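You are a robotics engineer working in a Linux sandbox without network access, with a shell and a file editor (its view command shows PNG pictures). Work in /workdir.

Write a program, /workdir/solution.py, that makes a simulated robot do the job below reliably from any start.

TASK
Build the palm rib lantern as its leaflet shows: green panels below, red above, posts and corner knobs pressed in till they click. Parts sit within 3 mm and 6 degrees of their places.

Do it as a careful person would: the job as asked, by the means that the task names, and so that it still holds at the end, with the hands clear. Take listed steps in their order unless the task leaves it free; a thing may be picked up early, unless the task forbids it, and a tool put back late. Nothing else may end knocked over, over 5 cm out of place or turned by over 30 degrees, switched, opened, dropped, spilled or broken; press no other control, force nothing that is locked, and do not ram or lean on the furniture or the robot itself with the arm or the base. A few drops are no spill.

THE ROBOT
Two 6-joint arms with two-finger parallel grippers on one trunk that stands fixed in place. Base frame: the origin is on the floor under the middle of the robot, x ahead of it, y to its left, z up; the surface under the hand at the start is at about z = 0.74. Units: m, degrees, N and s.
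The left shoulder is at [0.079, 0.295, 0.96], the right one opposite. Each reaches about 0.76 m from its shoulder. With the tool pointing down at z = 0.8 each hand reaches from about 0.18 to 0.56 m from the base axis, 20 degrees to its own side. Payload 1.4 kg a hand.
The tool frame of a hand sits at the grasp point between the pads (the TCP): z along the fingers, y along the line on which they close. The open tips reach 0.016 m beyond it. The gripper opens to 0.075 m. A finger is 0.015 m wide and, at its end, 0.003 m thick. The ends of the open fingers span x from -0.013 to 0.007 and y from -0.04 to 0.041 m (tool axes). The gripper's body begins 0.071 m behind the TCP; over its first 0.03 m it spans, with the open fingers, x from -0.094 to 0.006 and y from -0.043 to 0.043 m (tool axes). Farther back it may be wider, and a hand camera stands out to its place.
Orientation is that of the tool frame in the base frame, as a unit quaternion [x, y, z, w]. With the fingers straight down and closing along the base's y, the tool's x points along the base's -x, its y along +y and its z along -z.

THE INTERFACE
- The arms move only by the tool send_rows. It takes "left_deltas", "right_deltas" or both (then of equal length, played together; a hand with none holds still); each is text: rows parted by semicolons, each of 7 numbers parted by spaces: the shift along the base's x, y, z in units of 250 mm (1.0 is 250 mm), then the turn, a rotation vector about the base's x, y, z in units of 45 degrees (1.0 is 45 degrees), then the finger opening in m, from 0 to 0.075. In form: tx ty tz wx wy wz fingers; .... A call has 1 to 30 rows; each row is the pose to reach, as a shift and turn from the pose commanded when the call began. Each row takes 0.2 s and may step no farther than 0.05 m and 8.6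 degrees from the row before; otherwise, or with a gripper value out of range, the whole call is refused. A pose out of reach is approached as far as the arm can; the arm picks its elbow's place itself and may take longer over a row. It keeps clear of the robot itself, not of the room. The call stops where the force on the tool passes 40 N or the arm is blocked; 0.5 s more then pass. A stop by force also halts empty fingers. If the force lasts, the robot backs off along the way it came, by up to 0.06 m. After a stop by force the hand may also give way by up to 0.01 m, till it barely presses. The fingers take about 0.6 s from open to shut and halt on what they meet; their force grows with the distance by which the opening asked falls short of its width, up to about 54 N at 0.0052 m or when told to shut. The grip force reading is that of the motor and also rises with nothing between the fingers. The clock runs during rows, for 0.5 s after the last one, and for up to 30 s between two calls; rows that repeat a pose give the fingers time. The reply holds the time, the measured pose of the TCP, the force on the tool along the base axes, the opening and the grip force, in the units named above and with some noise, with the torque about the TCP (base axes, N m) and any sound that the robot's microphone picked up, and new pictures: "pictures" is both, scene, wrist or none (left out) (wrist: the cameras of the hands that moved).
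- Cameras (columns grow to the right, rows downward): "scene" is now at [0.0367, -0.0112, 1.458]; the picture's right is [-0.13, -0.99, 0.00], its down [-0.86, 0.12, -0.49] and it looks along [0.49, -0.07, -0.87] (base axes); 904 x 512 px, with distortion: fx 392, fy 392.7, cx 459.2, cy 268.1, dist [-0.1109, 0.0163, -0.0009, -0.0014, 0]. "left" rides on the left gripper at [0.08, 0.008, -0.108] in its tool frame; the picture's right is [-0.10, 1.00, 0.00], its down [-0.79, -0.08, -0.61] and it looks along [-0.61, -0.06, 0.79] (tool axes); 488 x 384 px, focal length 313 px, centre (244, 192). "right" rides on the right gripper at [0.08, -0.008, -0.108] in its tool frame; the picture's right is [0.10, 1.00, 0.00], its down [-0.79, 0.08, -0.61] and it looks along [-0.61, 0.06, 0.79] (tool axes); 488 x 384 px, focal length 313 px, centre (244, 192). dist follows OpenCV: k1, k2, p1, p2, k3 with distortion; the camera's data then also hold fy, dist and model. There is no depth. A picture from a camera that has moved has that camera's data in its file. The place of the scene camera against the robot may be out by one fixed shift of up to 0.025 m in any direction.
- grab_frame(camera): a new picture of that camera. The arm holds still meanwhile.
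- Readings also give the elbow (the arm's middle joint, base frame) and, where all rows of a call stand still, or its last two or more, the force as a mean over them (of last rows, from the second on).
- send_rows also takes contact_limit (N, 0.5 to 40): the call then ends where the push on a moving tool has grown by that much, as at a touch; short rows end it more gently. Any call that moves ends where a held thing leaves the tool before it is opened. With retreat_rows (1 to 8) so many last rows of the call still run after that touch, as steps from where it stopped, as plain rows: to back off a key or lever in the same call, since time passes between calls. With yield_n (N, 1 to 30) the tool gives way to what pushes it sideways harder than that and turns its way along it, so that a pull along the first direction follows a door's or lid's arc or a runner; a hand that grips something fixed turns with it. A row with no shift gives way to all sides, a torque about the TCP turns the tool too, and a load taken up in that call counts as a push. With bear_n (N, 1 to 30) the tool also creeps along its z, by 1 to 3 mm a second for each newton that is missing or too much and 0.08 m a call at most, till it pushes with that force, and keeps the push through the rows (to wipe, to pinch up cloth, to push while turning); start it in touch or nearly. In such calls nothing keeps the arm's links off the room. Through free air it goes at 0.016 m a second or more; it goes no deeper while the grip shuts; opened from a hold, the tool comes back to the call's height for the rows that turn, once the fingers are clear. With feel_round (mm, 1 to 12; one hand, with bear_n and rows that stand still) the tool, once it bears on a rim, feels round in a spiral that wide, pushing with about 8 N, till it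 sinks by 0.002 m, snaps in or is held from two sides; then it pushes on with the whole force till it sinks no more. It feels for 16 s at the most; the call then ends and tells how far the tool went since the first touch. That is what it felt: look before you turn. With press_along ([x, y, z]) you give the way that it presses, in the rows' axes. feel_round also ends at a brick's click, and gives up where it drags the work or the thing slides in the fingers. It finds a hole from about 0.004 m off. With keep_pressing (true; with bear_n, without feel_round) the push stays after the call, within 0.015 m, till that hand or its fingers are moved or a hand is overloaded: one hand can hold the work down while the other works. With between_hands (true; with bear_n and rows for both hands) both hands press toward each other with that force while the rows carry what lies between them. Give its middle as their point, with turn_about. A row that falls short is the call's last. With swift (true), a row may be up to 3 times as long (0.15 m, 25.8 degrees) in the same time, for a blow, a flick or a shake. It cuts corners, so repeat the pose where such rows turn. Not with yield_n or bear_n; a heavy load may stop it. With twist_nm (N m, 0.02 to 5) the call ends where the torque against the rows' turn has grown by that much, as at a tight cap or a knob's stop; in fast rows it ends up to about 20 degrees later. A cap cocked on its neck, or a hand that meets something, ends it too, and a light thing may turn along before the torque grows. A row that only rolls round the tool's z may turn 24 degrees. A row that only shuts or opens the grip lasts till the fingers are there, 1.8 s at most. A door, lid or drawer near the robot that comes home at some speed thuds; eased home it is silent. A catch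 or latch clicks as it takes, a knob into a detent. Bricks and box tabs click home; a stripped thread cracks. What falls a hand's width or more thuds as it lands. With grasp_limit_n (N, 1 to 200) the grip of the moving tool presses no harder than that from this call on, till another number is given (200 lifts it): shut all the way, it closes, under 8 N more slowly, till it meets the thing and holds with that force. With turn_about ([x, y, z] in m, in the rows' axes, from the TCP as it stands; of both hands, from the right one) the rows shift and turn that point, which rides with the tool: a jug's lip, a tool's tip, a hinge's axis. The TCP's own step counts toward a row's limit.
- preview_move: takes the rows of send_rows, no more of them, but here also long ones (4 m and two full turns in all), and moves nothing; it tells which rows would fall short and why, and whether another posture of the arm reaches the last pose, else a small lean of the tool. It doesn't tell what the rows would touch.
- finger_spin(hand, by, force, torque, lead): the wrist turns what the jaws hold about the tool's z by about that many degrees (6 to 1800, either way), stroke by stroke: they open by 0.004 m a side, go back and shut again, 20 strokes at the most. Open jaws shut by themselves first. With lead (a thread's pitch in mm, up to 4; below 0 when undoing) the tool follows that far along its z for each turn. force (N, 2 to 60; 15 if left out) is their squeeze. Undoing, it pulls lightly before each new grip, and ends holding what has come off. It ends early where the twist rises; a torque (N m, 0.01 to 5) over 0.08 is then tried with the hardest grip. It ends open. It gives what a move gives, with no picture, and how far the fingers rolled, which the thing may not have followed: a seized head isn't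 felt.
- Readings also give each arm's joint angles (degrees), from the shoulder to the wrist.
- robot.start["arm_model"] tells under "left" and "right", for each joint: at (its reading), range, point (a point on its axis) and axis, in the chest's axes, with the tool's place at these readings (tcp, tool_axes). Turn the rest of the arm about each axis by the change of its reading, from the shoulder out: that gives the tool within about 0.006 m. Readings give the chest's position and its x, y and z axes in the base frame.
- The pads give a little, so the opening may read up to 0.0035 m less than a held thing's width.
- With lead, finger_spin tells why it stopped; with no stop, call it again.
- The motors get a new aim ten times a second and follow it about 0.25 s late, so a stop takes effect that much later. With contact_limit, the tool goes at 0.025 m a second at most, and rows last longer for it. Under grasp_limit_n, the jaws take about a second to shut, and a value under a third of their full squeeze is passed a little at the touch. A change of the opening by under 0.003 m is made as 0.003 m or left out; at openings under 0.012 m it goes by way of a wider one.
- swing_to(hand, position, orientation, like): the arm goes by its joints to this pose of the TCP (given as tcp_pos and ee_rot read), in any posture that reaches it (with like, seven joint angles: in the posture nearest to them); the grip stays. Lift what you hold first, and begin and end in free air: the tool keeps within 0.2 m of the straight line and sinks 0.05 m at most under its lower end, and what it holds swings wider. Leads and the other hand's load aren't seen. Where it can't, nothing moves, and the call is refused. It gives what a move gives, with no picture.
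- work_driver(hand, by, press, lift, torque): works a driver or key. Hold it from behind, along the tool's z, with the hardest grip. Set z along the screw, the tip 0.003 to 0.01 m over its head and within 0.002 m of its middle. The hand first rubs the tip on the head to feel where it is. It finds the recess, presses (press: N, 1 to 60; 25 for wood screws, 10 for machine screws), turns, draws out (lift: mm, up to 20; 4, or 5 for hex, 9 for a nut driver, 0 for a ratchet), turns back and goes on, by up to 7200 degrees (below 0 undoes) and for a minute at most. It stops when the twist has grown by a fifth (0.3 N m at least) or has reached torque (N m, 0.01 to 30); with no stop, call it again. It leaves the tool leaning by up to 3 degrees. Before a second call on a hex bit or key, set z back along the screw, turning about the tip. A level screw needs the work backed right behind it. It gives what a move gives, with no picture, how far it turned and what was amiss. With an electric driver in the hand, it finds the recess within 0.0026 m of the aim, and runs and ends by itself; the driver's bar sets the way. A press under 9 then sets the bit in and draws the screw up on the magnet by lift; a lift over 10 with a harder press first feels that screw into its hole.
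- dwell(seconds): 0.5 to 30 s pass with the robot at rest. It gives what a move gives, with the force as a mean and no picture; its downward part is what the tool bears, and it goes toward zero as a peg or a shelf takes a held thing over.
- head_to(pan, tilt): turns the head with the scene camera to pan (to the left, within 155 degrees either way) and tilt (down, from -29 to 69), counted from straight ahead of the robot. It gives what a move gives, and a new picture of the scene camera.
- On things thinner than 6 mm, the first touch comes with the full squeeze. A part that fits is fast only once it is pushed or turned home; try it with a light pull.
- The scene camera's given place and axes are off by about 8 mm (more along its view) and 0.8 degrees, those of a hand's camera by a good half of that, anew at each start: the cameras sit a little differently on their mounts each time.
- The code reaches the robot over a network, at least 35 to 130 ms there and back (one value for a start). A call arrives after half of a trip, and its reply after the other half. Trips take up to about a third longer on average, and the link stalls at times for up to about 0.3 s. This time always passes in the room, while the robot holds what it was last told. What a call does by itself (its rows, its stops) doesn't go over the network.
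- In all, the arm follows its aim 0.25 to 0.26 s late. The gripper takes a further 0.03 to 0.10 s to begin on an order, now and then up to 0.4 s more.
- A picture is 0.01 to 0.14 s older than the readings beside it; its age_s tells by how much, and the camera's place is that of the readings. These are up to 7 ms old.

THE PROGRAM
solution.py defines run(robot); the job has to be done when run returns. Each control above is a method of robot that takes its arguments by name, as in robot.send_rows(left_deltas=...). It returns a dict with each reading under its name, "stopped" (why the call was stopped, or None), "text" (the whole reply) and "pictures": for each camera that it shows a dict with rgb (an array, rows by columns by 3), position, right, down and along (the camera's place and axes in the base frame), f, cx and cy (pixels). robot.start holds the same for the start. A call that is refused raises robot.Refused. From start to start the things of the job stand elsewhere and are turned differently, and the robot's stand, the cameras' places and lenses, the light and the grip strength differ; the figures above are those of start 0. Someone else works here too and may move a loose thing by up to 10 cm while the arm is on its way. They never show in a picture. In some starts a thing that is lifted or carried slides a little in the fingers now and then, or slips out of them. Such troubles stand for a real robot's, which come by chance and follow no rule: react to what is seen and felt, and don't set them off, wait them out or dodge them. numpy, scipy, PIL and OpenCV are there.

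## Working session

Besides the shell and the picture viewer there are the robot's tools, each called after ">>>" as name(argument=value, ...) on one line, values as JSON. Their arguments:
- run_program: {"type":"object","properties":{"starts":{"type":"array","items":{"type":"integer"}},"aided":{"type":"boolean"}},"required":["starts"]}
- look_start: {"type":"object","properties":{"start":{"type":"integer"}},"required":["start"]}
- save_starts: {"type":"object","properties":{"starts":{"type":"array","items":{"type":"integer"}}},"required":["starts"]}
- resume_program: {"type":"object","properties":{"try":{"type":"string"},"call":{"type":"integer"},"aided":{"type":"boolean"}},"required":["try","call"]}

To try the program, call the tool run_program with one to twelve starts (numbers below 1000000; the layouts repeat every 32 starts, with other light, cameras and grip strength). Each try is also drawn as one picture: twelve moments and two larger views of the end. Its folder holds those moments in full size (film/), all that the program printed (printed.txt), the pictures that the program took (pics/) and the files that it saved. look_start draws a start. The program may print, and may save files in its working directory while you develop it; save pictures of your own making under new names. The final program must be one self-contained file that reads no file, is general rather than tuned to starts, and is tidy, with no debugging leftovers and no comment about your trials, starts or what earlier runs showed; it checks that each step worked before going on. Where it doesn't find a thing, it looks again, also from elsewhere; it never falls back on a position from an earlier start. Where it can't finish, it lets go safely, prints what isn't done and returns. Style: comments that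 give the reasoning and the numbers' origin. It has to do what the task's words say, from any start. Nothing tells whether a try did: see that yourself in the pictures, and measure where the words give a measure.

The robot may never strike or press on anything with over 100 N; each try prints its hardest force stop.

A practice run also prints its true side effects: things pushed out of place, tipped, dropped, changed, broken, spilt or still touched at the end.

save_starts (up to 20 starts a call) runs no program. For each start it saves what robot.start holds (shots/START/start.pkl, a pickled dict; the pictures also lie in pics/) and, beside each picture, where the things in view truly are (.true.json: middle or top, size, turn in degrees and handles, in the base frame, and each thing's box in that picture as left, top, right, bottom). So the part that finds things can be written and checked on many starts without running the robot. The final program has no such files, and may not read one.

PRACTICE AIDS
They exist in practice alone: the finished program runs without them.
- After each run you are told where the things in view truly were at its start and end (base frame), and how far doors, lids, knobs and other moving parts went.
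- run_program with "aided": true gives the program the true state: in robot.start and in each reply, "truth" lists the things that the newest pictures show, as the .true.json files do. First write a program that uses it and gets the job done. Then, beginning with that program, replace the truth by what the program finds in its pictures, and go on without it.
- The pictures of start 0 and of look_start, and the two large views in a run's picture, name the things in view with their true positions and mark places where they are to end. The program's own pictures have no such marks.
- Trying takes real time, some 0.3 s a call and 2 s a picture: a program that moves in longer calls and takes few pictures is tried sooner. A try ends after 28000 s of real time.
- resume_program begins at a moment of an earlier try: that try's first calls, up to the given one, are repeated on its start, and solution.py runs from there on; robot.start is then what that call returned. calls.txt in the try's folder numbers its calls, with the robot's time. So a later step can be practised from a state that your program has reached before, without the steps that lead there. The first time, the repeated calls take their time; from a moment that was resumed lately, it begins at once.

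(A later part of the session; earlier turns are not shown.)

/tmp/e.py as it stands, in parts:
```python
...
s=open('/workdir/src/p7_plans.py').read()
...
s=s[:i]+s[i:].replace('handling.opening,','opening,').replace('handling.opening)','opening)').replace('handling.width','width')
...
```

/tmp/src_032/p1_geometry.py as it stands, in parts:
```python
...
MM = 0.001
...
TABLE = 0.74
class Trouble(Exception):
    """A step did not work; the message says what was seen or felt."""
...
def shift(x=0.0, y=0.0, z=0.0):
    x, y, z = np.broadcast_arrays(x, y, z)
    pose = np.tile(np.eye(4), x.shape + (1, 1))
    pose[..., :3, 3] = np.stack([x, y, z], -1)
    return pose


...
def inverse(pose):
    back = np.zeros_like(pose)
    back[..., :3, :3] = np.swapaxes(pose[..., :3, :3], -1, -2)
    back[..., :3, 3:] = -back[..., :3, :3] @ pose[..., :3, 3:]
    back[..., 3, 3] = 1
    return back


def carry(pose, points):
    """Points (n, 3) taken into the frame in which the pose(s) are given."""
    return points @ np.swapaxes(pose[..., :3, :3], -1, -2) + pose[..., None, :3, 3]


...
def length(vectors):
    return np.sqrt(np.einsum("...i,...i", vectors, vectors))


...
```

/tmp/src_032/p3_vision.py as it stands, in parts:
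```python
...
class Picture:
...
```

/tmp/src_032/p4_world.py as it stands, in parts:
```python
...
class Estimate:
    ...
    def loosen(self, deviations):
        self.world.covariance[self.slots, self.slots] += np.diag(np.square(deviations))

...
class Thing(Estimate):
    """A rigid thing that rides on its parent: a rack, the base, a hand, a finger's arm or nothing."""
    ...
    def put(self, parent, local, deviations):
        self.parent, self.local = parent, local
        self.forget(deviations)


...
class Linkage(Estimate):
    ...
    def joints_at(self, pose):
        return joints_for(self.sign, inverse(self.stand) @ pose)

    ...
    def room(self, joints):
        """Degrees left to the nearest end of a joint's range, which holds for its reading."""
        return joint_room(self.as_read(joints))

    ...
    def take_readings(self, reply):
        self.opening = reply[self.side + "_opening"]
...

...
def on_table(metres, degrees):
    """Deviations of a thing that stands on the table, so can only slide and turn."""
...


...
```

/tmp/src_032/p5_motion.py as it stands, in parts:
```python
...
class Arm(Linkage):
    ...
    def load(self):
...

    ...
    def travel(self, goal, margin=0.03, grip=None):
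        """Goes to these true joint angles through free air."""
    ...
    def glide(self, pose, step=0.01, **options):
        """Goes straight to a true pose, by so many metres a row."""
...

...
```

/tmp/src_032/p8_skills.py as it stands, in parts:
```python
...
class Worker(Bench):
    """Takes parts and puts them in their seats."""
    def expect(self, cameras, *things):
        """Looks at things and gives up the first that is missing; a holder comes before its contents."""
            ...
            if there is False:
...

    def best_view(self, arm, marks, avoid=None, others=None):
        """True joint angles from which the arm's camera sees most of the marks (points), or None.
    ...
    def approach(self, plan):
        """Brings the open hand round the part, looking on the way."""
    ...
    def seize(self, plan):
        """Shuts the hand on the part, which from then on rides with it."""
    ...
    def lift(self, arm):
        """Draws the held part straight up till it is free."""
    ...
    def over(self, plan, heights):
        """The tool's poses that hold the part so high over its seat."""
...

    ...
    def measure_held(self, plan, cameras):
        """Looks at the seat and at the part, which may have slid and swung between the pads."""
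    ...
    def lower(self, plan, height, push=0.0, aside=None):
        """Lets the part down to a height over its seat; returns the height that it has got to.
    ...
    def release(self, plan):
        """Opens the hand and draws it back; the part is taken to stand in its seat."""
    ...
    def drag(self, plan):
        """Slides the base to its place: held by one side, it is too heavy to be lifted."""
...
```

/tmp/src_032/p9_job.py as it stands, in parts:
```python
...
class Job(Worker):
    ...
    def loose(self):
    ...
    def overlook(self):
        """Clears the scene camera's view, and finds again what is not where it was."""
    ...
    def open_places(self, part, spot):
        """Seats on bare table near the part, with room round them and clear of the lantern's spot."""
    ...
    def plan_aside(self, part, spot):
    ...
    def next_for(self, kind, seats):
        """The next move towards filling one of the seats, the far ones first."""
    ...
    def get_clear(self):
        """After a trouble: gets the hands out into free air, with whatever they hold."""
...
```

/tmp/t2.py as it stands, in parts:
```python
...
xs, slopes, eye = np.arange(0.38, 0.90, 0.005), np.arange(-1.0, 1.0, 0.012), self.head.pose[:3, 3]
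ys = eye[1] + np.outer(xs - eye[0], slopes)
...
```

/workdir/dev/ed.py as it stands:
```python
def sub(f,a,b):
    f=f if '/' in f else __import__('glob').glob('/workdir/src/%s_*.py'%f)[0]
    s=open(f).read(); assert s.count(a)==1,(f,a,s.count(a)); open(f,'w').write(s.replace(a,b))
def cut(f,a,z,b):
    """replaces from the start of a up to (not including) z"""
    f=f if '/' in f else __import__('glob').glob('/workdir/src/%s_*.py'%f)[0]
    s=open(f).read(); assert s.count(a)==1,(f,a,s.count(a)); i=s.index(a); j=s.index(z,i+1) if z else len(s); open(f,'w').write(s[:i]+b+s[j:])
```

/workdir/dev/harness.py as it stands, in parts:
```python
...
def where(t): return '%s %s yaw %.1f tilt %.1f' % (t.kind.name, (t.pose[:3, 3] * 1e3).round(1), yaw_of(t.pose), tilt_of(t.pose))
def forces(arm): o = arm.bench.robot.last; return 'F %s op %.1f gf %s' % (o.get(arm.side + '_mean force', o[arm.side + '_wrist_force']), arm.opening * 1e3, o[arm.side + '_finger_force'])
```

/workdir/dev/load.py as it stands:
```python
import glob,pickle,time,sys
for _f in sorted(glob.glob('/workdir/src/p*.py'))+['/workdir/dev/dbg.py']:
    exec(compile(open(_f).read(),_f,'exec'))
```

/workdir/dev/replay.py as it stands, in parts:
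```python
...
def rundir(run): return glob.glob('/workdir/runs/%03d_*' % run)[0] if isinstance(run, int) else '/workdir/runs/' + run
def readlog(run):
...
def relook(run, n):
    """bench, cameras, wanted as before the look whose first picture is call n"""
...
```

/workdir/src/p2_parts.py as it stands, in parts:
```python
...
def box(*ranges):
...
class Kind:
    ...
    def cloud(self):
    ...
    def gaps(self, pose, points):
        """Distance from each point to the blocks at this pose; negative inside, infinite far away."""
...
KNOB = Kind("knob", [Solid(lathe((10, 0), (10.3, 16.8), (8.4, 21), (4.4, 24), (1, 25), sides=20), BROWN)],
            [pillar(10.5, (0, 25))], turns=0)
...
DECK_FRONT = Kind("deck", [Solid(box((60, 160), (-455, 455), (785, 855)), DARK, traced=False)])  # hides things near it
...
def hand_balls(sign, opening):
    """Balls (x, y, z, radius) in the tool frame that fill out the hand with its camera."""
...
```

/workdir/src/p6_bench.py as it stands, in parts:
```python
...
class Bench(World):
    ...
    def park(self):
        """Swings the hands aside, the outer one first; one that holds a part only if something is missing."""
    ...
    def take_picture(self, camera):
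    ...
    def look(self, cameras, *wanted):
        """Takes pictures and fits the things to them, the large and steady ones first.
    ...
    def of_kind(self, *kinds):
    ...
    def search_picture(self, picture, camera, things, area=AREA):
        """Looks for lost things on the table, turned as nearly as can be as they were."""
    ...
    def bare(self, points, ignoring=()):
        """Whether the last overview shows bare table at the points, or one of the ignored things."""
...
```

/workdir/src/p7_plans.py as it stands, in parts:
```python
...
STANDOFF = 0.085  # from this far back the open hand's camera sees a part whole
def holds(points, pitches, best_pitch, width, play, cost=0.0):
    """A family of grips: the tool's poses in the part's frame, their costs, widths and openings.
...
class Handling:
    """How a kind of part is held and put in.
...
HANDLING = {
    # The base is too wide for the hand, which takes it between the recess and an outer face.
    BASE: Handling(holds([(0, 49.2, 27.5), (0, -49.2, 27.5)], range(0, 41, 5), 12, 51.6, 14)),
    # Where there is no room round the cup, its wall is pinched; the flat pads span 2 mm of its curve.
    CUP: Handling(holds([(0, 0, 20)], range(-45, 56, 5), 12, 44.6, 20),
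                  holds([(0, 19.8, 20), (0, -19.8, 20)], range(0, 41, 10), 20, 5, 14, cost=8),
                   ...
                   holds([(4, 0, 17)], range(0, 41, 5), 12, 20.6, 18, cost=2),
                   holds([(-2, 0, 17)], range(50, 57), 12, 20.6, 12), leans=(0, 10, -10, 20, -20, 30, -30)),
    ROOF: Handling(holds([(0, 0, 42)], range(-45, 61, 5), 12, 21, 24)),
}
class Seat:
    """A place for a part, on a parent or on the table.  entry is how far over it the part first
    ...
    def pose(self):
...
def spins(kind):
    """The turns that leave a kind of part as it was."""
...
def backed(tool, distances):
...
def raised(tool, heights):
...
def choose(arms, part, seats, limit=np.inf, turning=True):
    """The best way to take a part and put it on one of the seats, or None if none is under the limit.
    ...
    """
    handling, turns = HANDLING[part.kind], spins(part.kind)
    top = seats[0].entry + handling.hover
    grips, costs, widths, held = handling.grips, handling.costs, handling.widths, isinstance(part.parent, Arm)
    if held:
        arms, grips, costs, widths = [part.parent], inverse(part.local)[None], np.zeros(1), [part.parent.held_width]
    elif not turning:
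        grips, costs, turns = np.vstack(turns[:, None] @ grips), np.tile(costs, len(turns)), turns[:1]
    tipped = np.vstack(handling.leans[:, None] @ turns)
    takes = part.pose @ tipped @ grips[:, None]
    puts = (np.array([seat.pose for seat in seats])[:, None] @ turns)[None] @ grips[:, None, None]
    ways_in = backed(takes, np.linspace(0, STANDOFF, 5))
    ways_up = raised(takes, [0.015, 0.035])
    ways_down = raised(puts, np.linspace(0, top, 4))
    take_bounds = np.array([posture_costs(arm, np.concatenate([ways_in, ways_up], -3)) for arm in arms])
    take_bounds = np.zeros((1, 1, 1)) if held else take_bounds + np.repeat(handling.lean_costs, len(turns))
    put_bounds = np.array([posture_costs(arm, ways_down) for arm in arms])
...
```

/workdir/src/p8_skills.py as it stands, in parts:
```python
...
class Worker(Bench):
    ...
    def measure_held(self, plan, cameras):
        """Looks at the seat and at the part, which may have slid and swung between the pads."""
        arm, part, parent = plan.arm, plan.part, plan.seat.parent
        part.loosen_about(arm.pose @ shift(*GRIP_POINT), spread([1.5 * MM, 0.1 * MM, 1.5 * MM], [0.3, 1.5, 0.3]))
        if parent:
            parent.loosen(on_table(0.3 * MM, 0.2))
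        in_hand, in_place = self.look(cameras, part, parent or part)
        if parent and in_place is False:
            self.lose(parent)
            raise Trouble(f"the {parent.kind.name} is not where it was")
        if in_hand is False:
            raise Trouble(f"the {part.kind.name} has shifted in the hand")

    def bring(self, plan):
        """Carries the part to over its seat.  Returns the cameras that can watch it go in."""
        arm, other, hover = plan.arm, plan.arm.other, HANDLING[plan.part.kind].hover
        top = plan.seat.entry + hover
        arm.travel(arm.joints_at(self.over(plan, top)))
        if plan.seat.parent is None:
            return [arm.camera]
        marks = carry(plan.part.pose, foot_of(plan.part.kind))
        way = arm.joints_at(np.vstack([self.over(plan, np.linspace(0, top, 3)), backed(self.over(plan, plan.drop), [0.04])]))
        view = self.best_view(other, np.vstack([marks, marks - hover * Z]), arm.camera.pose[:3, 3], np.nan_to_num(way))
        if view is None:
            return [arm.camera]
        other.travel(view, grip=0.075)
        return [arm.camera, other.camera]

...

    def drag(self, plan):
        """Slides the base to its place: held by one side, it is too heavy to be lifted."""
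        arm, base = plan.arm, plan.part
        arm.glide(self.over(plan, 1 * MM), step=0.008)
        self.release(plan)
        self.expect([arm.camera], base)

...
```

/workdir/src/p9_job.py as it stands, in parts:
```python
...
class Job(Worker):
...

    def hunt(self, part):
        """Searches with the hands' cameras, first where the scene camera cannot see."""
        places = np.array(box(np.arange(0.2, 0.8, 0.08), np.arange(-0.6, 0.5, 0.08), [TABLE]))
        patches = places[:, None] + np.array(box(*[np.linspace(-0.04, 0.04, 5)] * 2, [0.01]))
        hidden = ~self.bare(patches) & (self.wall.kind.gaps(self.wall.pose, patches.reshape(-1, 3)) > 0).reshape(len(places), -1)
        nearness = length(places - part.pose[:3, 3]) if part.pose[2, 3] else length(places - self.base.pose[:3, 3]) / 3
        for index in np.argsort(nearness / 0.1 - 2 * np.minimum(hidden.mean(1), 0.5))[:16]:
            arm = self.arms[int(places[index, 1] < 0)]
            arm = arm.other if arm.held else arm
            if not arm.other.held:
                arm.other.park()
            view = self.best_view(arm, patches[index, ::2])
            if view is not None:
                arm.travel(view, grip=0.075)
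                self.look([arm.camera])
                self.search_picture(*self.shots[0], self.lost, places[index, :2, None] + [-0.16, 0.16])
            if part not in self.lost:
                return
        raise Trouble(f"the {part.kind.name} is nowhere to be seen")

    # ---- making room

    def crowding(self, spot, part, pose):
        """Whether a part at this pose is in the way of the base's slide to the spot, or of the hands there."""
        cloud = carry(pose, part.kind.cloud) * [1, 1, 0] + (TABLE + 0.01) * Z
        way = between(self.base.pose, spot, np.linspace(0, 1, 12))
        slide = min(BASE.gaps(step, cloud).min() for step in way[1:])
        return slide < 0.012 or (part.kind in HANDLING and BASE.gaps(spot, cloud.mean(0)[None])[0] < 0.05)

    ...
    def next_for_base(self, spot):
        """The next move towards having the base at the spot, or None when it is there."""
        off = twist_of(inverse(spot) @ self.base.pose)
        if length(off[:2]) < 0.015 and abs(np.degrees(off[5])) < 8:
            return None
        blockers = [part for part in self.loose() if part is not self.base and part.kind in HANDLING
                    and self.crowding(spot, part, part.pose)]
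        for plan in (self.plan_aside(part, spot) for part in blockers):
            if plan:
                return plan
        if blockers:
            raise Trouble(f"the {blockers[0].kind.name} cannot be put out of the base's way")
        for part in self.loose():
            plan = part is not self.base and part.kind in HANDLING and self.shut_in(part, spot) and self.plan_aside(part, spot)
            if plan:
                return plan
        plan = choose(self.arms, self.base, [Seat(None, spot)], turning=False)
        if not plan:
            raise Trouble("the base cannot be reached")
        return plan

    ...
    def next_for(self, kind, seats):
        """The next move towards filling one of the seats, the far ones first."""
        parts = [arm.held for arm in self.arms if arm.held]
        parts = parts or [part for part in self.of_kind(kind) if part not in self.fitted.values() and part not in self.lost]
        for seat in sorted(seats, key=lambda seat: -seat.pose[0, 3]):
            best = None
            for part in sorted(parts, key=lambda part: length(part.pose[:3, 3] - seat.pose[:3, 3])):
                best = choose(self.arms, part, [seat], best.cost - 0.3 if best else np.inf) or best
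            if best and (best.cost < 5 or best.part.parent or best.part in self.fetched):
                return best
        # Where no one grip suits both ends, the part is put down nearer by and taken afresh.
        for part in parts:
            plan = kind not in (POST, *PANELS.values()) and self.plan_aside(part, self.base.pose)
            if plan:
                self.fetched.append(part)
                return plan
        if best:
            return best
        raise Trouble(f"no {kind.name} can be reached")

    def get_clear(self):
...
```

```bash
cd /workdir; export OMP_NUM_THREADS=1 OPENBLAS_NUM_THREADS=1; cat > /tmp/e2.py <<'E'
exec(open('/workdir/dev/ed.py').read())
sub('p7','holds([(-2, 0, 17)], range(50, 57), 12, 20.6, 12)','holds([(-3, 0, 19)], range(50, 57), 12, 20.6, 12)')
sub('p8','''        if in_hand is False:
            raise''','''        if parent and in_hand is False:
            raise''')
sub('p8','''        if plan.seat.parent is None:
            return [arm.camera]
        marks =''','''        marks =''')
sub('p8','''        arm, other, hover = plan.arm, plan.arm.other, HANDLING[plan.part.kind].hover
        top = plan.seat.entry + hover
        arm.travel(arm.joints_at(self.over(plan, top)))
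''','''        arm, other, hover = plan.arm, plan.arm.other, HANDLING[plan.part.kind].hover
        top = plan.seat.entry + hover
        arm.travel(arm.joints_at(self.over(plan, top)))
''')
cut('p8','''    def drag(self, plan):''',None,'''    def set_down(self, plan):
        """Puts the held part on the table, where a millimetre does not matter.

        The base is slid there: held by one side, it is too heavy to be lifted.
        """
        arm, part = plan.arm, plan.part
        if part is not self.base:
            arm.travel(arm.joints_at(self.over(plan, HANDLING[part.kind].hover)))
            self.measure_held(plan, [arm.camera])
        arm.glide(self.over(plan, (1 if part is self.base else 4) * MM), step=0.008)
        self.lower(plan, 0, push=1.5)
        self.release(plan)
        self.expect([arm.camera], part)

    def carry_out(self, plan):
        plan.arm.other.park()
        if plan.arm.held is None:
            self.approach(plan)
            self.seize(plan)
            if plan.part is not self.base:
                self.lift(plan.arm)
        if plan.seat.parent:
            self.put(plan)
        else:
            self.set_down(plan)
''')
cut('p9','''    def hunt(self, part):''','''    # ---- making room''','''    def peer(self, marks):
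        """Brings a free hand's camera to where it sees the marks, and returns it; None if it cannot."""
        arm = self.arms[int(marks[:, 1].mean() < 0)]
        arm = arm.other if arm.held else arm
        if not arm.other.held:
            arm.other.park()
        view = self.best_view(arm, marks)
        if view is None:
            return None
        arm.travel(view, grip=0.075)
        return arm.camera

    def inspect(self, parts):
        """Looks closely at parts that seem out of reach, as the scene camera places them to 5 mm only."""
        for part in parts:
            top = part.kind.cloud[part.kind.cloud[:, 2] > 0.6 * part.kind.cloud[:, 2].max()]
            camera = not isinstance(part.parent, Arm) and self.peer(carry(part.pose, top[::1 + len(top) // 20]))
            if camera:
                (part.parent or part).loosen(on_table(3 * MM, 1))
                self.expect([camera], part.parent, part)

    def hunt(self, part):
        """Searches with the hands' cameras, first where the scene camera cannot see."""
        places = np.array(box(np.arange(0.2, 0.8, 0.08), np.arange(-0.6, 0.5, 0.08), [TABLE]))
        patches = places[:, None] + np.array(box(*[np.linspace(-0.04, 0.04, 5)] * 2, [0.01]))
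        before_wall = self.wall.kind.gaps(self.wall.pose, patches.reshape(-1, 3)).reshape(len(places), -1) > 0
        hidden = (before_wall & ~self.bare(patches)).mean(1)
        nearness = length(places - part.pose[:3, 3]) if part.pose[2, 3] else length(places - self.base.pose[:3, 3]) / 3
        for index in np.argsort(nearness / 0.1 - 2 * np.minimum(hidden, 0.5))[:16]:
            camera = self.peer(patches[index, ::2])
            if camera:
                self.look([camera])
                self.search_picture(*self.shots[0], self.lost, places[index, :2, None] + [-0.16, 0.16])
            if part not in self.lost:
                return
        raise Trouble(f"the {part.kind.name} is nowhere to be seen")

''')
sub('p9','''        if best:
            return best
        raise Trouble(f"no {kind.name} can be reached")''','''        if best:
            return best
        self.inspect(parts)
        raise Trouble(f"no {kind.name} can be reached")''')
sub('p9','''        if blockers:
            raise Trouble(''','''        if blockers:
            self.inspect(blockers)
            raise Trouble(''')
sub('p9','''        if not plan:
            raise Trouble("the base cannot be reached")''','''        if not plan:
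            self.inspect([self.base])
            raise Trouble("the base cannot be reached")''')
E
python3 /tmp/e2.py; cat > /tmp/k5.py <<'E'
exec(open('/workdir/dev/replay.py').read())
def tell(p): return '%s %s cost %.1f pitch %d drop %d' % (p.part.kind.name, p.arm.side, p.cost, round(np.degrees(np.arccos(-p.grip[2, 2]))), round(p.drop * 1e3)) + ' from %d,%d' % tuple(p.part.pose[:2, 3] * 1e3) + ' to %d,%d' % tuple(p.goal.pose[:2, 3] * 1e3)+' lean %.0f'%np.degrees(np.arcsin(p.take[2,1]))
for run in ('032_start4','032_start16'):
    b=load(sorted(glob.glob(rundir(run)+'/ck_*_end.pkl'))[0],Fake)
    b.overview=Picture(pickle.load(open('/tmp/%s.pkl'%run,'rb')))
    b.inspect=lambda p: None
    seats=[s for k,ss in b.steps if k is KNOB for s in ss if s not in b.fitted]
    part=[t for t in b.loose() if t.kind is KNOB][0]
    for d in (0,0.004,0.008,0.012):
        l=part.local; part.local=shift(d)@l; t0=time.time(); b.fetched=[]
        try: print(run,d,tell(b.next_for(KNOB,seats)),time.time()-t0)
        except Trouble as e: print(run,d,e,time.time()-t0)
        part.local=l
E
python3 /tmp/k5.py; ls runs/032_start16/ck_*step* | head -3
```

```text
032_start4 0 knob right cost 5.0 pitch 30 drop 0 from 636,-156 to 300,-52 lean 0 0.3029966354370117
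032_start4 0.004 knob right cost 2.6 pitch 30 drop 0 from 640,-156 to 300,-52 lean 0 0.2103283405303955
032_start4 0.008 knob right cost 2.3 pitch 30 drop 0 from 644,-156 to 300,-52 lean 0 0.20413780212402344
032_start4 0.012 knob right cost 2.5 pitch 30 drop 0 from 648,-156 to 300,-52 lean 0 0.22132277488708496
032_start16 0 no knob can be reached 0.3650188446044922
032_start16 0.004 no knob can be reached 0.35813164710998535
032_start16 0.008 no knob can be reached 0.3526186943054199
032_start16 0.012 no knob can be reached 0.3580796718597412
runs/032_start16/ck_0035_step.pkl
runs/032_start16/ck_0060_step.pkl
runs/032_start16/ck_0085_step.pkl
```

```bash
cd /workdir; export OMP_NUM_THREADS=1 OPENBLAS_NUM_THREADS=1; cat > /tmp/e3.py <<'E'
exec(open('/workdir/dev/ed.py').read())
sub('p7','''12, 20.6, 12), leans=(0, 10, -10, 20, -20, 30, -30)),''','''12, 20.6, 12),
                   leans=(0, 10, -10, 20, -20, 30, -30), drops=(0, 3, 6)),''')
sub('p8','''        arm.glide(self.over(plan, (1 if part is self.base else 4) * MM), step=0.008)
        self.lower(plan, 0, push=1.5)
''','''        arm.glide(self.over(plan, plan.drop + (1 if part is self.base else 4) * MM), step=0.008)
        self.lower(plan, plan.drop, push=0 if plan.drop else 1.5)
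''')
E
python3 /tmp/e3.py; python3 /tmp/k5.py
```

```text
032_start4 0 knob right cost 5.0 pitch 30 drop 0 from 636,-156 to 300,-52 lean 0 0.3168773651123047
032_start4 0.004 knob right cost 2.6 pitch 30 drop 0 from 640,-156 to 300,-52 lean 0 0.21971464157104492
032_start4 0.008 knob right cost 2.3 pitch 30 drop 0 from 644,-156 to 300,-52 lean 0 0.20718884468078613
032_start4 0.012 knob right cost 2.5 pitch 30 drop 0 from 648,-156 to 300,-52 lean 0 0.25462841987609863
032_start16 0 no knob can be reached 0.369412899017334
032_start16 0.004 no knob can be reached 0.35947418212890625
032_start16 0.008 no knob can be reached 0.3549692630767822
032_start16 0.012 no knob can be reached 0.3561515808105469
```

```bash
cd /workdir; export OMP_NUM_THREADS=1 OPENBLAS_NUM_THREADS=1; cat > /tmp/k6.py <<'E'
exec(open('/workdir/dev/replay.py').read())
run='032_start16'
b=load(sorted(glob.glob(rundir(run)+'/ck_*_end.pkl'))[0],Fake)
part=[t for t in b.loose() if t.kind is KNOB][0]; arm=b.arms[1]
h=HANDLING[KNOB]; tipped=np.vstack(h.leans[:,None]@spins(KNOB))
takes=part.pose@tipped@h.grips[:,None]
j=arm.joints_at(takes); room=arm.room(j)
rows=[]
for g,k in zip(*np.where(room>-5)):
    gap=arm.gaps(j[g,k],h.openings[g],[part],others=arm.PARKED)[0]
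    up=arm.room(arm.joints_at(raised(takes[g,k],[0.015,0.035]))).min()
    wi=arm.joints_at(backed(takes[g,k],np.linspace(0,STANDOFF,5)))
    rows.append((gap*1e3,arm.gaps(wi,h.openings[g],[part],others=arm.PARKED).min()*1e3,room[g,k],up,arm.room(wi).min(),np.degrees(np.arccos(-h.grips[g][2,2])),g,k//24,k%24*15))
rows=np.array(rows); np.set_printoptions(suppress=True,linewidth=200); print(rows[np.argsort(-rows[:,0])][:20].round(1))
b.overview=Picture(pickle.load(open('/tmp/%s.pkl'%run,'rb')))
print([s.pose[:2,3] for s in b.open_places(part,b.base.pose)])
E
python3 /tmp/k6.py
```

```text
[[-4.7 -4.7 -1.8 -0.1 -1.8 56.  75.   1.   0. ]
 [-5.3 -5.3 -1.7  0.4 -1.7 56.  75.   3.   0. ]]
[array([ 0.38, -0.28]), array([ 0.44, -0.28]), array([ 0.5 , -0.28]), array([ 0.38, -0.22]), array([ 0.44, -0.22]), array([ 0.5 , -0.22]), array([ 0.54, -0.32]), array([ 0.38, -0.34])]
```

```bash
cd /workdir; export OMP_NUM_THREADS=1 OPENBLAS_NUM_THREADS=1; cat > /tmp/e4.py <<'E'
exec(open('/workdir/dev/ed.py').read())
sub('p7','tipped = np.vstack(handling.leans[:, None] @ turns)','tipped = np.vstack(turns @ handling.leans[:, None])')
E
python3 /tmp/e4.py; python3 /tmp/k5.py; cat dev/mk.sh dev/dryall.sh
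```

```text
032_start4 0 knob right cost 5.0 pitch 30 drop 0 from 636,-156 to 300,-52 lean 0 0.358081579208374
032_start4 0.004 knob right cost 2.6 pitch 30 drop 0 from 640,-156 to 300,-52 lean 0 0.21413135528564453
032_start4 0.008 knob right cost 2.3 pitch 30 drop 0 from 644,-156 to 300,-52 lean 0 0.21476411819458008
032_start4 0.012 knob right cost 2.5 pitch 30 drop 0 from 648,-156 to 300,-52 lean 0 0.23996496200561523
032_start16 0 knob right cost 14.3 pitch 52 drop 0 from 774,-270 to 540,-319 lean -30 0.9132142066955566
032_start16 0.004 knob right cost 15.0 pitch 53 drop 0 from 778,-270 to 540,-319 lean -30 0.5588035583496094
032_start16 0.008 knob right cost 15.9 pitch 54 drop 3 from 782,-270 to 540,-319 lean -30 0.776892900466919
032_start16 0.012 knob right cost 17.1 pitch 55 drop 6 from 786,-270 to 540,-319 lean -30 0.7997796535491943
#!/bin/bash
# mk.sh [dev tail files]: without arguments builds the final program
cd /workdir; cat src/p*.py > solution.py
if [ $# -gt 0 ]; then cat dev/dbg.py dev/harness.py "$@" >> solution.py; fi
python3 -m py_compile solution.py
#!/bin/bash
cd /workdir; export OMP_NUM_THREADS=1 OPENBLAS_NUM_THREADS=1
python3 dev/dry.py $(seq 0 15) > /tmp/d1.txt 2>&1 &
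python3 dev/dry.py $(seq 16 31) > /tmp/d2.txt 2>&1; wait; cat /tmp/d1.txt /tmp/d2.txt > /tmp/d.txt
python3 - <<'E'
import re
for l in open('/tmp/d.txt'):
    w=l.split(); i=l.find('!!')
    print(*w[:2],*[x for x in (l[:i] if i>=0 else l).split()[2:] if '>' in x or (re.search(r':([\d.]+)',x) and float(re.search(r':([\d.]+)',x)[1])>5)], l[i:].strip()[:110] if i>=0 else '')
E
```

```bash
cd /workdir; cat > dev/x5.py <<'E'

_seize = Worker.seize
def _spy_seize(self, plan):
    try: _seize(self, plan)
    finally:
        print('   seized', forces(plan.arm), 'lean %.0f' % np.degrees(np.arcsin(plan.take[2, 1])))
        self.take_picture(plan.arm.camera); print('   pic', self.robot.n, [(x['centre'], x.get('tilt'), x.get('turn')) for x in self.robot.truth if 'knob' in x['name']])
Worker.seize = _spy_seize
OVERLAYS = True
def run(robot):
    job = load(glob.glob('/workdir/runs/032_start16/ck_0035_step.pkl')[0], robot)
    Thing(job, DECK_FRONT, np.eye(4), np.zeros(6))
    knob = max(job.of_kind(KNOB), key=lambda k: k.pose[0, 3])
    h = HANDLING[KNOB]; costs = h.lean_costs.copy(); gc = h.costs.copy()
    for force in (None, 4, 6, 5, 2):
        try:
            job.overlook()
            if force:
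                h.lean_costs = np.where(np.arange(7) == force, 0, 50.0); h.costs = np.where(h.openings < 0.035, gc, 50)
            plan = job.plan_aside(knob, job.base.pose)
            if not plan: print('no plan'); job.inspect([knob]); print(where(knob)); continue
            job.carry_out(plan)
        except Trouble as e: print('Trouble', e); job.get_clear()
    job.park()
E
dev/mk.sh dev/x4.py dev/x5.py
```

```text
(no output)
```

>>> resume_program(try="032_start16", call=35, aided=true)

```text
start 16: the program ran to its end; ended at 263 s after 72 calls; force stops 0; side effects: none; picture: runs/033_start16/film.png
truly, at the start (base frame, m): lantern base middle [0.517, 0.083, 0.752], turned -94.0 degrees; candle cup middle [0.701, 0.265, 0.751], turned 138.0 degrees; battery candle middle [0.318, -0.004, 0.771], turned -86.0 degrees; green woven panel middle [0.435, 0.419, 0.776], turned -90.0 degrees; green woven panel middle [0.485, 0.291, 0.776], turned -90.0 degrees; green woven panel middle [0.585, 0.419, 0.776], turned -90.0 degrees; green woven panel middle [0.535, 0.291, 0.776], turned -90.0 degrees; red woven panel middle [0.485, 0.419, 0.776], turned -90.0 degrees; red woven panel middle [0.435, 0.291, 0.776], turned -90.0 degrees; red woven panel middle [0.535, 0.419, 0.776], turned -90.0 degrees; red woven panel middle [0.585, 0.291, 0.776], turned -90.0 degrees; top frame middle [0.466, -0.244, 0.745], turned -149.0 degrees; lantern roof middle [0.348, 0.205, 0.765], turned -14.0 degrees; grooved post middle [0.6, -0.085, 0.829], turned -90.0 degrees; corner knob middle [0.382, 0.091, 0.752], turned -101.0 degrees; grooved post middle [0.6, -0.135, 0.829], turned -90.0 degrees
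truly, at the end (base frame, m): lantern base middle [0.517, 0.083, 0.752], turned -94.0 degrees; candle cup middle [0.701, 0.265, 0.751], turned 138.0 degrees; battery candle middle [0.318, -0.004, 0.771], turned -86.0 degrees; green woven panel middle [0.435, 0.419, 0.776], turned -90.0 degrees; green woven panel middle [0.485, 0.291, 0.776], turned -90.0 degrees; green woven panel middle [0.585, 0.419, 0.776], turned -90.0 degrees; green woven panel middle [0.535, 0.291, 0.776], turned -90.0 degrees; red woven panel middle [0.485, 0.419, 0.776], turned -90.0 degrees; red woven panel middle [0.435, 0.291, 0.776], turned -90.0 degrees; red woven panel middle [0.535, 0.419, 0.776], turned -90.0 degrees; red woven panel middle [0.585, 0.291, 0.776], turned -90.0 degrees; top frame middle [0.466, -0.244, 0.745], turned -149.0 degrees; lantern roof middle [0.348, 0.205, 0.765], turned -14.0 degrees; grooved post middle [0.6, -0.085, 0.829], turned -90.0 degrees; corner knob middle [0.382, 0.091, 0.752], turned -101.0 degrees; grooved post middle [0.6, -0.135, 0.829], turned -90.0 degrees
```

```bash
cd /workdir; cut -c1-260 runs/033_start16/dev.txt; cat runs/033_start16/printed.txt; ls runs/033_start16 runs/033_start16/pics
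```

```text
== #37 t=106 real=4 wait=3 cpu=1 knob right cost 16.0 pitch 55 drop 6 from 776,-267 to 520,-419
  look #39 right | knob [1.0] [-1.4  0.4 -0.6 -0.   0.   0. ]
  look #41 right | knob [1.0] [-0.1 -0.2 -0.5 -0.   0.  -0.1]
  look #43 right | knob [1.0] [ 0.3 -0.6 -0.4 -0.1  0.  -0. ]
   seized F [-1.13, 0.12, 0.33] op 0.0 gf 38.2 lean -20
   pic 47 [([0.382, 0.091, 0.752], 0, None)]
Trouble the fingers stand 0 mm apart, so do not hold the knob
  lost: ['knob']
== #51 t=135 real=24 wait=21 cpu=3 knob right cost 61.4 pitch 55 drop 6 from 780,-274 to 500,-399
  look #53 right
  look #55 right
  look #57 right
   seized F [2.47, -0.07, -0.47] op 0.0 gf 43.3 lean 0
   pic 62 [([0.382, 0.091, 0.752], 0, None)]
Trouble the fingers stand 0 mm apart, so do not hold the knob
  lost: ['knob']
== #66 t=171 real=47 wait=43 cpu=4 knob right cost 61.3 pitch 55 drop 6 from 780,-275 to 500,-399
  look #68 right
  look #70 right
  look #72 right
   seized F [-3.12, 0.24, 0.58] op 0.0 gf 43.5 lean 0
   pic 76 [([0.382, 0.091, 0.752], 0, None)]
Trouble the fingers stand 0 mm apart, so do not hold the knob
  lost: ['knob']
== #80 t=200 real=66 wait=61 cpu=6 knob right cost 61.3 pitch 55 drop 6 from 780,-275 to 500,-399
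  look #82 right
  look #84 right
  look #86 right
   seized F [-0.69, -0.19, -0.04] op 0.0 gf 43.9 lean 0
   pic 91 [([0.382, 0.091, 0.752], 0, None)]
Trouble the fingers stand 0 mm apart, so do not hold the knob
  lost: ['knob']
== #95 t=235 real=89 wait=83 cpu=7 knob right cost 14.1 pitch 56 drop 6 from 781,-275 to 500,-399
  look #97 right
  look #99 right
  look #101 right
   seized F [1.67, -0.13, -0.29] op 0.0 gf 43.0 lean -10
   pic 104 [([0.382, 0.091, 0.752], 0, None)]
Trouble the fingers stand 0 mm apart, so do not hold the knob
runs/033_start16:
calls.txt
ck_0035_step.pkl
ck_0038_look.pkl
ck_0040_look.pkl
ck_0042_look.pkl
ck_0049_step.pkl
ck_0052_look.pkl
ck_0054_look.pkl
ck_0056_look.pkl
ck_0064_step.pkl
ck_0067_look.pkl
ck_0069_look.pkl
ck_0071_look.pkl
ck_0078_step.pkl
ck_0081_look.pkl
ck_0083_look.pkl
ck_0085_look.pkl
ck_0093_step.pkl
ck_0096_look.pkl
ck_0098_look.pkl
ck_0100_look.pkl
dev.txt
film
film.png
log.pkl
ov_0039.jpg
ov_0041.jpg
ov_0043.jpg
ov_0053.jpg
ov_0055.jpg
ov_0057.jpg
ov_0068.jpg
ov_0070.jpg
ov_0072.jpg
ov_0082.jpg
ov_0084.jpg
ov_0086.jpg
ov_0097.jpg
ov_0099.jpg
ov_0101.jpg
pics
printed.txt
solution.py

runs/033_start16/pics:
049_left.json
049_left.png
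051_scene.json
051_scene.png
054_right.json
054_right.png
056_right.json
056_right.png
058_right.json
058_right.png
063_right.json
063_right.png
068_scene.json
068_scene.png
070_right.json
070_right.png
073_right.json
073_right.png
075_right.json
075_right.png
081_right.json
081_right.png
086_scene.json
086_scene.png
088_right.json
088_right.png
091_right.json
091_right.png
093_right.json
093_right.png
098_right.json
098_right.png
103_scene.json
103_scene.png
105_right.json
105_right.png
107_right.json
107_right.png
110_right.json
110_right.png
116_right.json
116_right.png
120_scene.json
120_scene.png
122_right.json
122_right.png
124_right.json
124_right.png
126_right.json
126_right.png
130_right.json
130_right.png
```

```bash
cd /workdir; python3 - <<'E'
import cv2,numpy as np
d='runs/033_start16/'
a=[cv2.imread(d+'ov_0041.jpg'),cv2.imread(d+'ov_0043.jpg')]+[cv2.resize(cv2.imread(d+'pics/'+f),None,fx=2,fy=2) for f in ('063_right.png','070_right.png')]
cv2.imwrite('/tmp/m.png',cv2.resize(np.vstack([np.hstack(a[:2]),np.hstack(a[2:])]),None,fx=.8,fy=.8))
E
sed -n 36,50p runs/033_start16/calls.txt | cut -c1-150
```

```text
36 106.2 s send_rows
37 106.3 s grab_frame
38 112.7 s send_rows
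39 112.7 s grab_frame
40 115.1 s send_rows
41 115.1 s grab_frame
42 117.0 s send_rows
43 117.0 s grab_frame
44 118.3 s send_rows
45 124.7 s send_rows
46 125.8 s send_rows
47 125.9 s grab_frame
48 127.1 s send_rows
49 129.2 s send_rows
50 135.2 s send_rows
```

View /tmp/m.png

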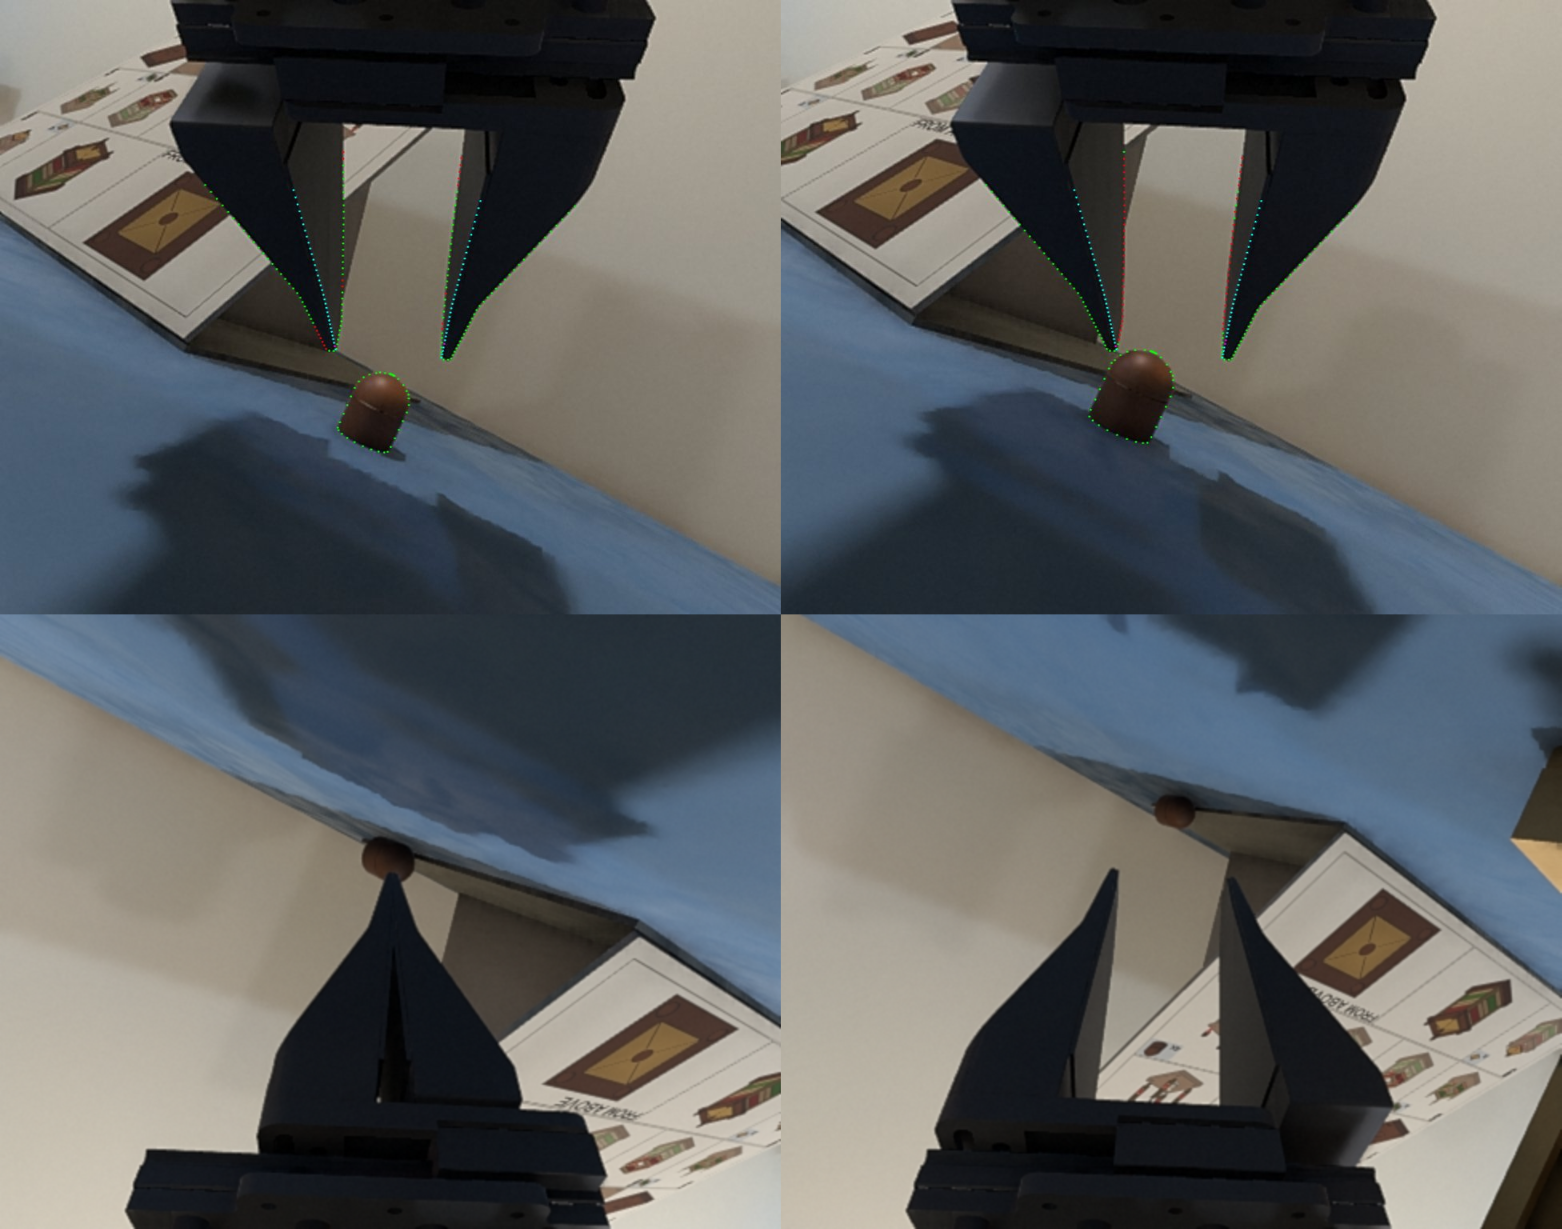

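```bash
cd /workdir; export OMP_NUM_THREADS=1 OPENBLAS_NUM_THREADS=1; cat > /tmp/k7.py <<'E'
exec(open('/workdir/dev/replay.py').read())
np.set_printoptions(suppress=True,linewidth=200,precision=1)
run='033_start16'; log=readlog(run)
b,cams,w=relook(run,43); b.look(cams,*w); part=w[0]; arm=b.arms[1]
for n in (43,44,45,46):
    if n>43: arm.take_readings(log[n][2])
    o=log[n][2]
    print(n,'knob axis at h=19,12 in tool',carry(inverse(arm.pose)@part.pose,np.array([[0,0,.019],[0,0,.012]]))*1e3,'read',arm.read,'F',o['right_wrist_force'],{k:v for k,v in o.items() if 'reach' in k or 'short' in k},o['stopped'])
    hand=hand_balls(arm.sign,arm.opening); g=(carry(arm.pose,hand[:,:3])[:,2]-hand[:,3]-TABLE); print('   table gap',g.min()*1e3,hand[g.argmin()]*1e3,'cam',g[hand[:,3]>0.02].min()*1e3, 'op',arm.opening)
print(log[45][2]['text'][:1500])
print(log[45][1])
E
python3 /tmp/k7.py | cut -c1-900
```

```text
Traceback (most recent call last):
  File "/tmp/k7.py", line 8, in <module>
    print(n,'knob axis at h=19,12 in tool',carry(inverse(arm.pose)@part.pose,np.array([[0,0,.019],[0,0,.012]]))*1e3,'read',arm.read,'F',o['right_wrist_force'],{k:v for k,v in o.items() if 'reach' in k or 'short' in k},o['stopped'])
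                                                                                                                                        ~^^^^^^^^^^^^^^^^^^^^^
KeyError: 'right_wrist_force'
```

```bash
cd /workdir; export OMP_NUM_THREADS=1 OPENBLAS_NUM_THREADS=1; sed -i "s/o\['right_wrist_force'\]/o.get('right_wrist_force')/; s/o\['stopped'\]/o.get('stopped')/" /tmp/k7.py; python3 /tmp/k7.py | cut -c1-900
```

```text
43 knob axis at h=19,12 in tool [[10.6  6.9 16.1]
 [16.1  9.3 19.7]] read [  0.4  82.6  34.1   7.4  75.6 -30.7] F None {} None
   table gap 13.17692738813092 [  80.   -8. -108.   21.] cam 13.17692738813092 op 0.0324
44 knob axis at h=19,12 in tool [[ 2.   2.3 13.7]
 [ 7.4  4.7 17.4]] read [  0.4  83.5  33.7   7.9  75.7 -30.8] F [-1.3, -0.1, 0.6] {} None
   table gap 5.928055728520065 [  80.   -8. -108.   21.] cam 5.928055728520065 op 0.0324
45 knob axis at h=19,12 in tool [[-2.9 -1.6 11.4]
 [ 2.4  0.8 15.2]] read [  0.6  84.2  33.3   8.3  76.1 -30.6] F [-4.6, 0.5, 0.6] {} None
   table gap 1.0424172945532328 [  80.   -8. -108.   21.] cam 1.0424172945532328 op 0.0324
46 knob axis at h=19,12 in tool [[ 6.7  4.1 11.5]
 [12.2  6.6 15.1]] read [  0.6  84.4  31.7   8.   75.9 -30.7] F [1.0, 0.1, 0.5] {} None
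   table gap 7.210858964080358 [  80.   -8. -108.   21.] cam 7.210858964080358 op 0.0
t: 124.7
left_tcp_pos: [0.1679, 0.4862, 1.0357]
left_ee_rot: [-0.498, 0.863, 0.052, 0.07]
left_wrist_force: [0.2, -1.0, -0.8]
left_torque: [0.01, -0.01, 0.0]
left_opening: 0.0751
left_finger_force: 0.0
left_joint angles: [-59.1, -10.5, 0.0, 100.4, 80.1, 91.3, 0.8]
left_elbow: [0.0461, 0.276, 1.22]
right_tcp_pos: [0.7607, -0.2743, 0.7557]
right_ee_rot: [-0.291, 0.836, -0.013, 0.465]
right_wrist_force: [-4.6, 0.5, 0.6]
right_torque: [0.0, -0.01, 0.0]
right_opening: 0.0324
right_finger_force: 0.1
right_joint angles: [0.6, 84.1, 0.0, 33.4, 8.2, 76.0, -30.6]
right_elbow: [0.3431, -0.2971, 0.9871]
right joints allow a turn about the tool's z of: [30.0, -80.0]
chest position: [-0.0001, 0.0001, 0.96]
chest axes: [[1.0, 0.0, 0.0], [0.0, 1.0, 0.0], [0.0, 0.0, 1.0]]
head pan, tilt: [-0.1, 62.0]
{'right_deltas': '-0.008697 0.027845 -0.022353 0.002843 0.019221 -0.005856 0.032600; -0.008412 0.026967 -0.021644 0.002760 0.018613 -0.005667 0.032600; 0.007644 -0.026047 0.021175 -0.003037 -0.018193 0.005529 0.032600; 0.007394 -0.025158 0.020457 -0.002927 -0.017575 0.005345 0.032600; -0.007559 0.024333 -0.019516 0.002510 0.016786 -0.005101 0.032600; -0.007275 0.023454 -0.018806 0.002425 0.016176 -0.004913 0.032600; 0.006640 -0.022493 0.018304 -0.002599 -0.015723 0.004790 0.032600; 0.006388 -0.021605 0.017587 -0.002490 -0.015105 0.004606 0.032600; -0.006429 0.020817 -0.016676 0.002170 0.014347 -0.004348 0.032600; -0.006149 0.019937 -0.015965 0.002083 0.013737 -0.004160 0.032600; 0.005626 -0.018941 0.015436 -0.002168 -0.013255 0.004050 0.032600; 0.005372 -0.018054 0.014719 -0.002061 -0.012638 0.003865 0.032600; -0.005310 0.017298 -0.013833 0.001822 0.011906 -0.003596 0.032600; -0.005031 0
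```

```bash
cd /workdir; cat > dev/x5.py <<'E'

_seize = Worker.seize
def _spy_seize(self, plan):
    print('   dome centre in tool', (carry(inverse(plan.arm.pose) @ plan.part.pose, np.array([[0, 0, .015]]))[0] * 1e3).round(1))
    try: _seize(self, plan)
    finally:
        print('   seized', forces(plan.arm), 'lean %.0f' % np.degrees(np.arcsin(plan.take[2, 1])))
        self.take_picture(plan.arm.camera); print('   pic', self.robot.n)
Worker.seize = _spy_seize
OVERLAYS = True
CONFIGS = [(-20, (1, 0, 17), 54, 200), (-30, (1, 0, 17), 54, 200), (-30, (1, 0, 17), 54, 200), (-30, (-1, 0, 17), 54, 200), (-20, (-1, 0, 16), 53, 200),
           (-30, (2, 0, 19), 55, 200), (-30, (-1, 0, 17), 54, 200), (-40, (1, 0, 17), 53, 200), (0, (-3, 0, 17), 52, 200), (-10, (-3, 0, 17), 53, 200)]
def run(robot):
    job = load(glob.glob('/workdir/runs/032_start16/ck_0035_step.pkl')[0], robot)
    Thing(job, DECK_FRONT, np.eye(4), np.zeros(6))
    knobs = sorted(job.of_kind(KNOB), key=lambda k: k.pose[0, 3])[:3]
    normal = HANDLING[KNOB]; knob = None; ys = [-0.40, -0.47, -0.54]
    for lean, point, pitch, squeeze in CONFIGS:
        try:
            if knob is None:
                if not knobs: break
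                knob = knobs.pop(0); y = ys.pop(0); HANDLING[KNOB] = normal; job.overlook()
                for seat in ([Seat(None, shift(0.36, -0.1, TABLE))] if knob.pose[0, 3] > 0.5 else []) + [Seat(None, shift(0.56, y, TABLE))]:
                    job.carry_out(choose(job.arms, knob, [seat]))
            print('CONFIG', lean, point, pitch, squeeze)
            HANDLING[KNOB] = Handling(holds([point], [pitch - 2, pitch - 1, pitch], 70, 20.6, 11), squeeze=squeeze, leans=(lean,), drops=(0, 3, 6, 9))
            plan = choose(job.arms[1:], knob, [Seat(None, shift(0.56, y, TABLE))])
            if not plan: print('no plan'); continue
            job.carry_out(plan)
        except Trouble as e: print('Trouble', e); job.get_clear(); knob = None
    job.park()
E
dev/mk.sh dev/x4.py dev/x5.py
```

```text
(no output)
```

>>> resume_program(try="032_start16", call=35)

```text
start 16: the program ran to its end; ended at 314 s after 117 calls; force stops 0; side effects: none; picture: runs/034_start16/film.png
truly, at the start (base frame, m): lantern base middle [0.517, 0.083, 0.752], turned -94.0 degrees; candle cup middle [0.701, 0.265, 0.751], turned 138.0 degrees; battery candle middle [0.318, -0.004, 0.771], turned -86.0 degrees; green woven panel middle [0.435, 0.419, 0.776], turned -90.0 degrees; green woven panel middle [0.485, 0.291, 0.776], turned -90.0 degrees; green woven panel middle [0.585, 0.419, 0.776], turned -90.0 degrees; green woven panel middle [0.535, 0.291, 0.776], turned -90.0 degrees; red woven panel middle [0.485, 0.419, 0.776], turned -90.0 degrees; red woven panel middle [0.435, 0.291, 0.776], turned -90.0 degrees; red woven panel middle [0.535, 0.419, 0.776], turned -90.0 degrees; red woven panel middle [0.585, 0.291, 0.776], turned -90.0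 degrees; top frame middle [0.466, -0.244, 0.745], turned -149.0 degrees; lantern roof middle [0.348, 0.205, 0.765], turned -14.0 degrees; grooved post middle [0.6, -0.085, 0.829], turned -90.0 degrees; corner knob middle [0.382, 0.091, 0.752], turned -101.0 degrees; grooved post middle [0.6, -0.135, 0.829], turned -90.0 degrees
truly, at the end (base frame, m): lantern base middle [0.517, 0.083, 0.752], turned -94.0 degrees; candle cup middle [0.701, 0.265, 0.751], turned 138.0 degrees; battery candle middle [0.318, -0.004, 0.771], turned -86.0 degrees; green woven panel middle [0.435, 0.419, 0.776], turned -90.0 degrees; green woven panel middle [0.485, 0.291, 0.776], turned -90.0 degrees; green woven panel middle [0.585, 0.419, 0.776], turned -90.0 degrees; green woven panel middle [0.535, 0.291, 0.776], turned -90.0 degrees; red woven panel middle [0.485, 0.419, 0.776], turned -90.0 degrees; red woven panel middle [0.435, 0.291, 0.776], turned -90.0 degrees; red woven panel middle [0.535, 0.419, 0.776], turned -90.0 degrees; red woven panel middle [0.585, 0.291, 0.776], turned -90.0 degrees; top frame middle [0.466, -0.244, 0.745], turned -149.0 degrees; lantern roof middle [0.348, 0.205, 0.765], turned -14.0 degrees; grooved post middle [0.6, -0.085, 0.829], turned -90.0 degrees; corner knob middle [0.382, 0.091, 0.752], turned -101.0 degrees; grooved post middle [0.6, -0.135, 0.829], turned -90.0 degrees
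```

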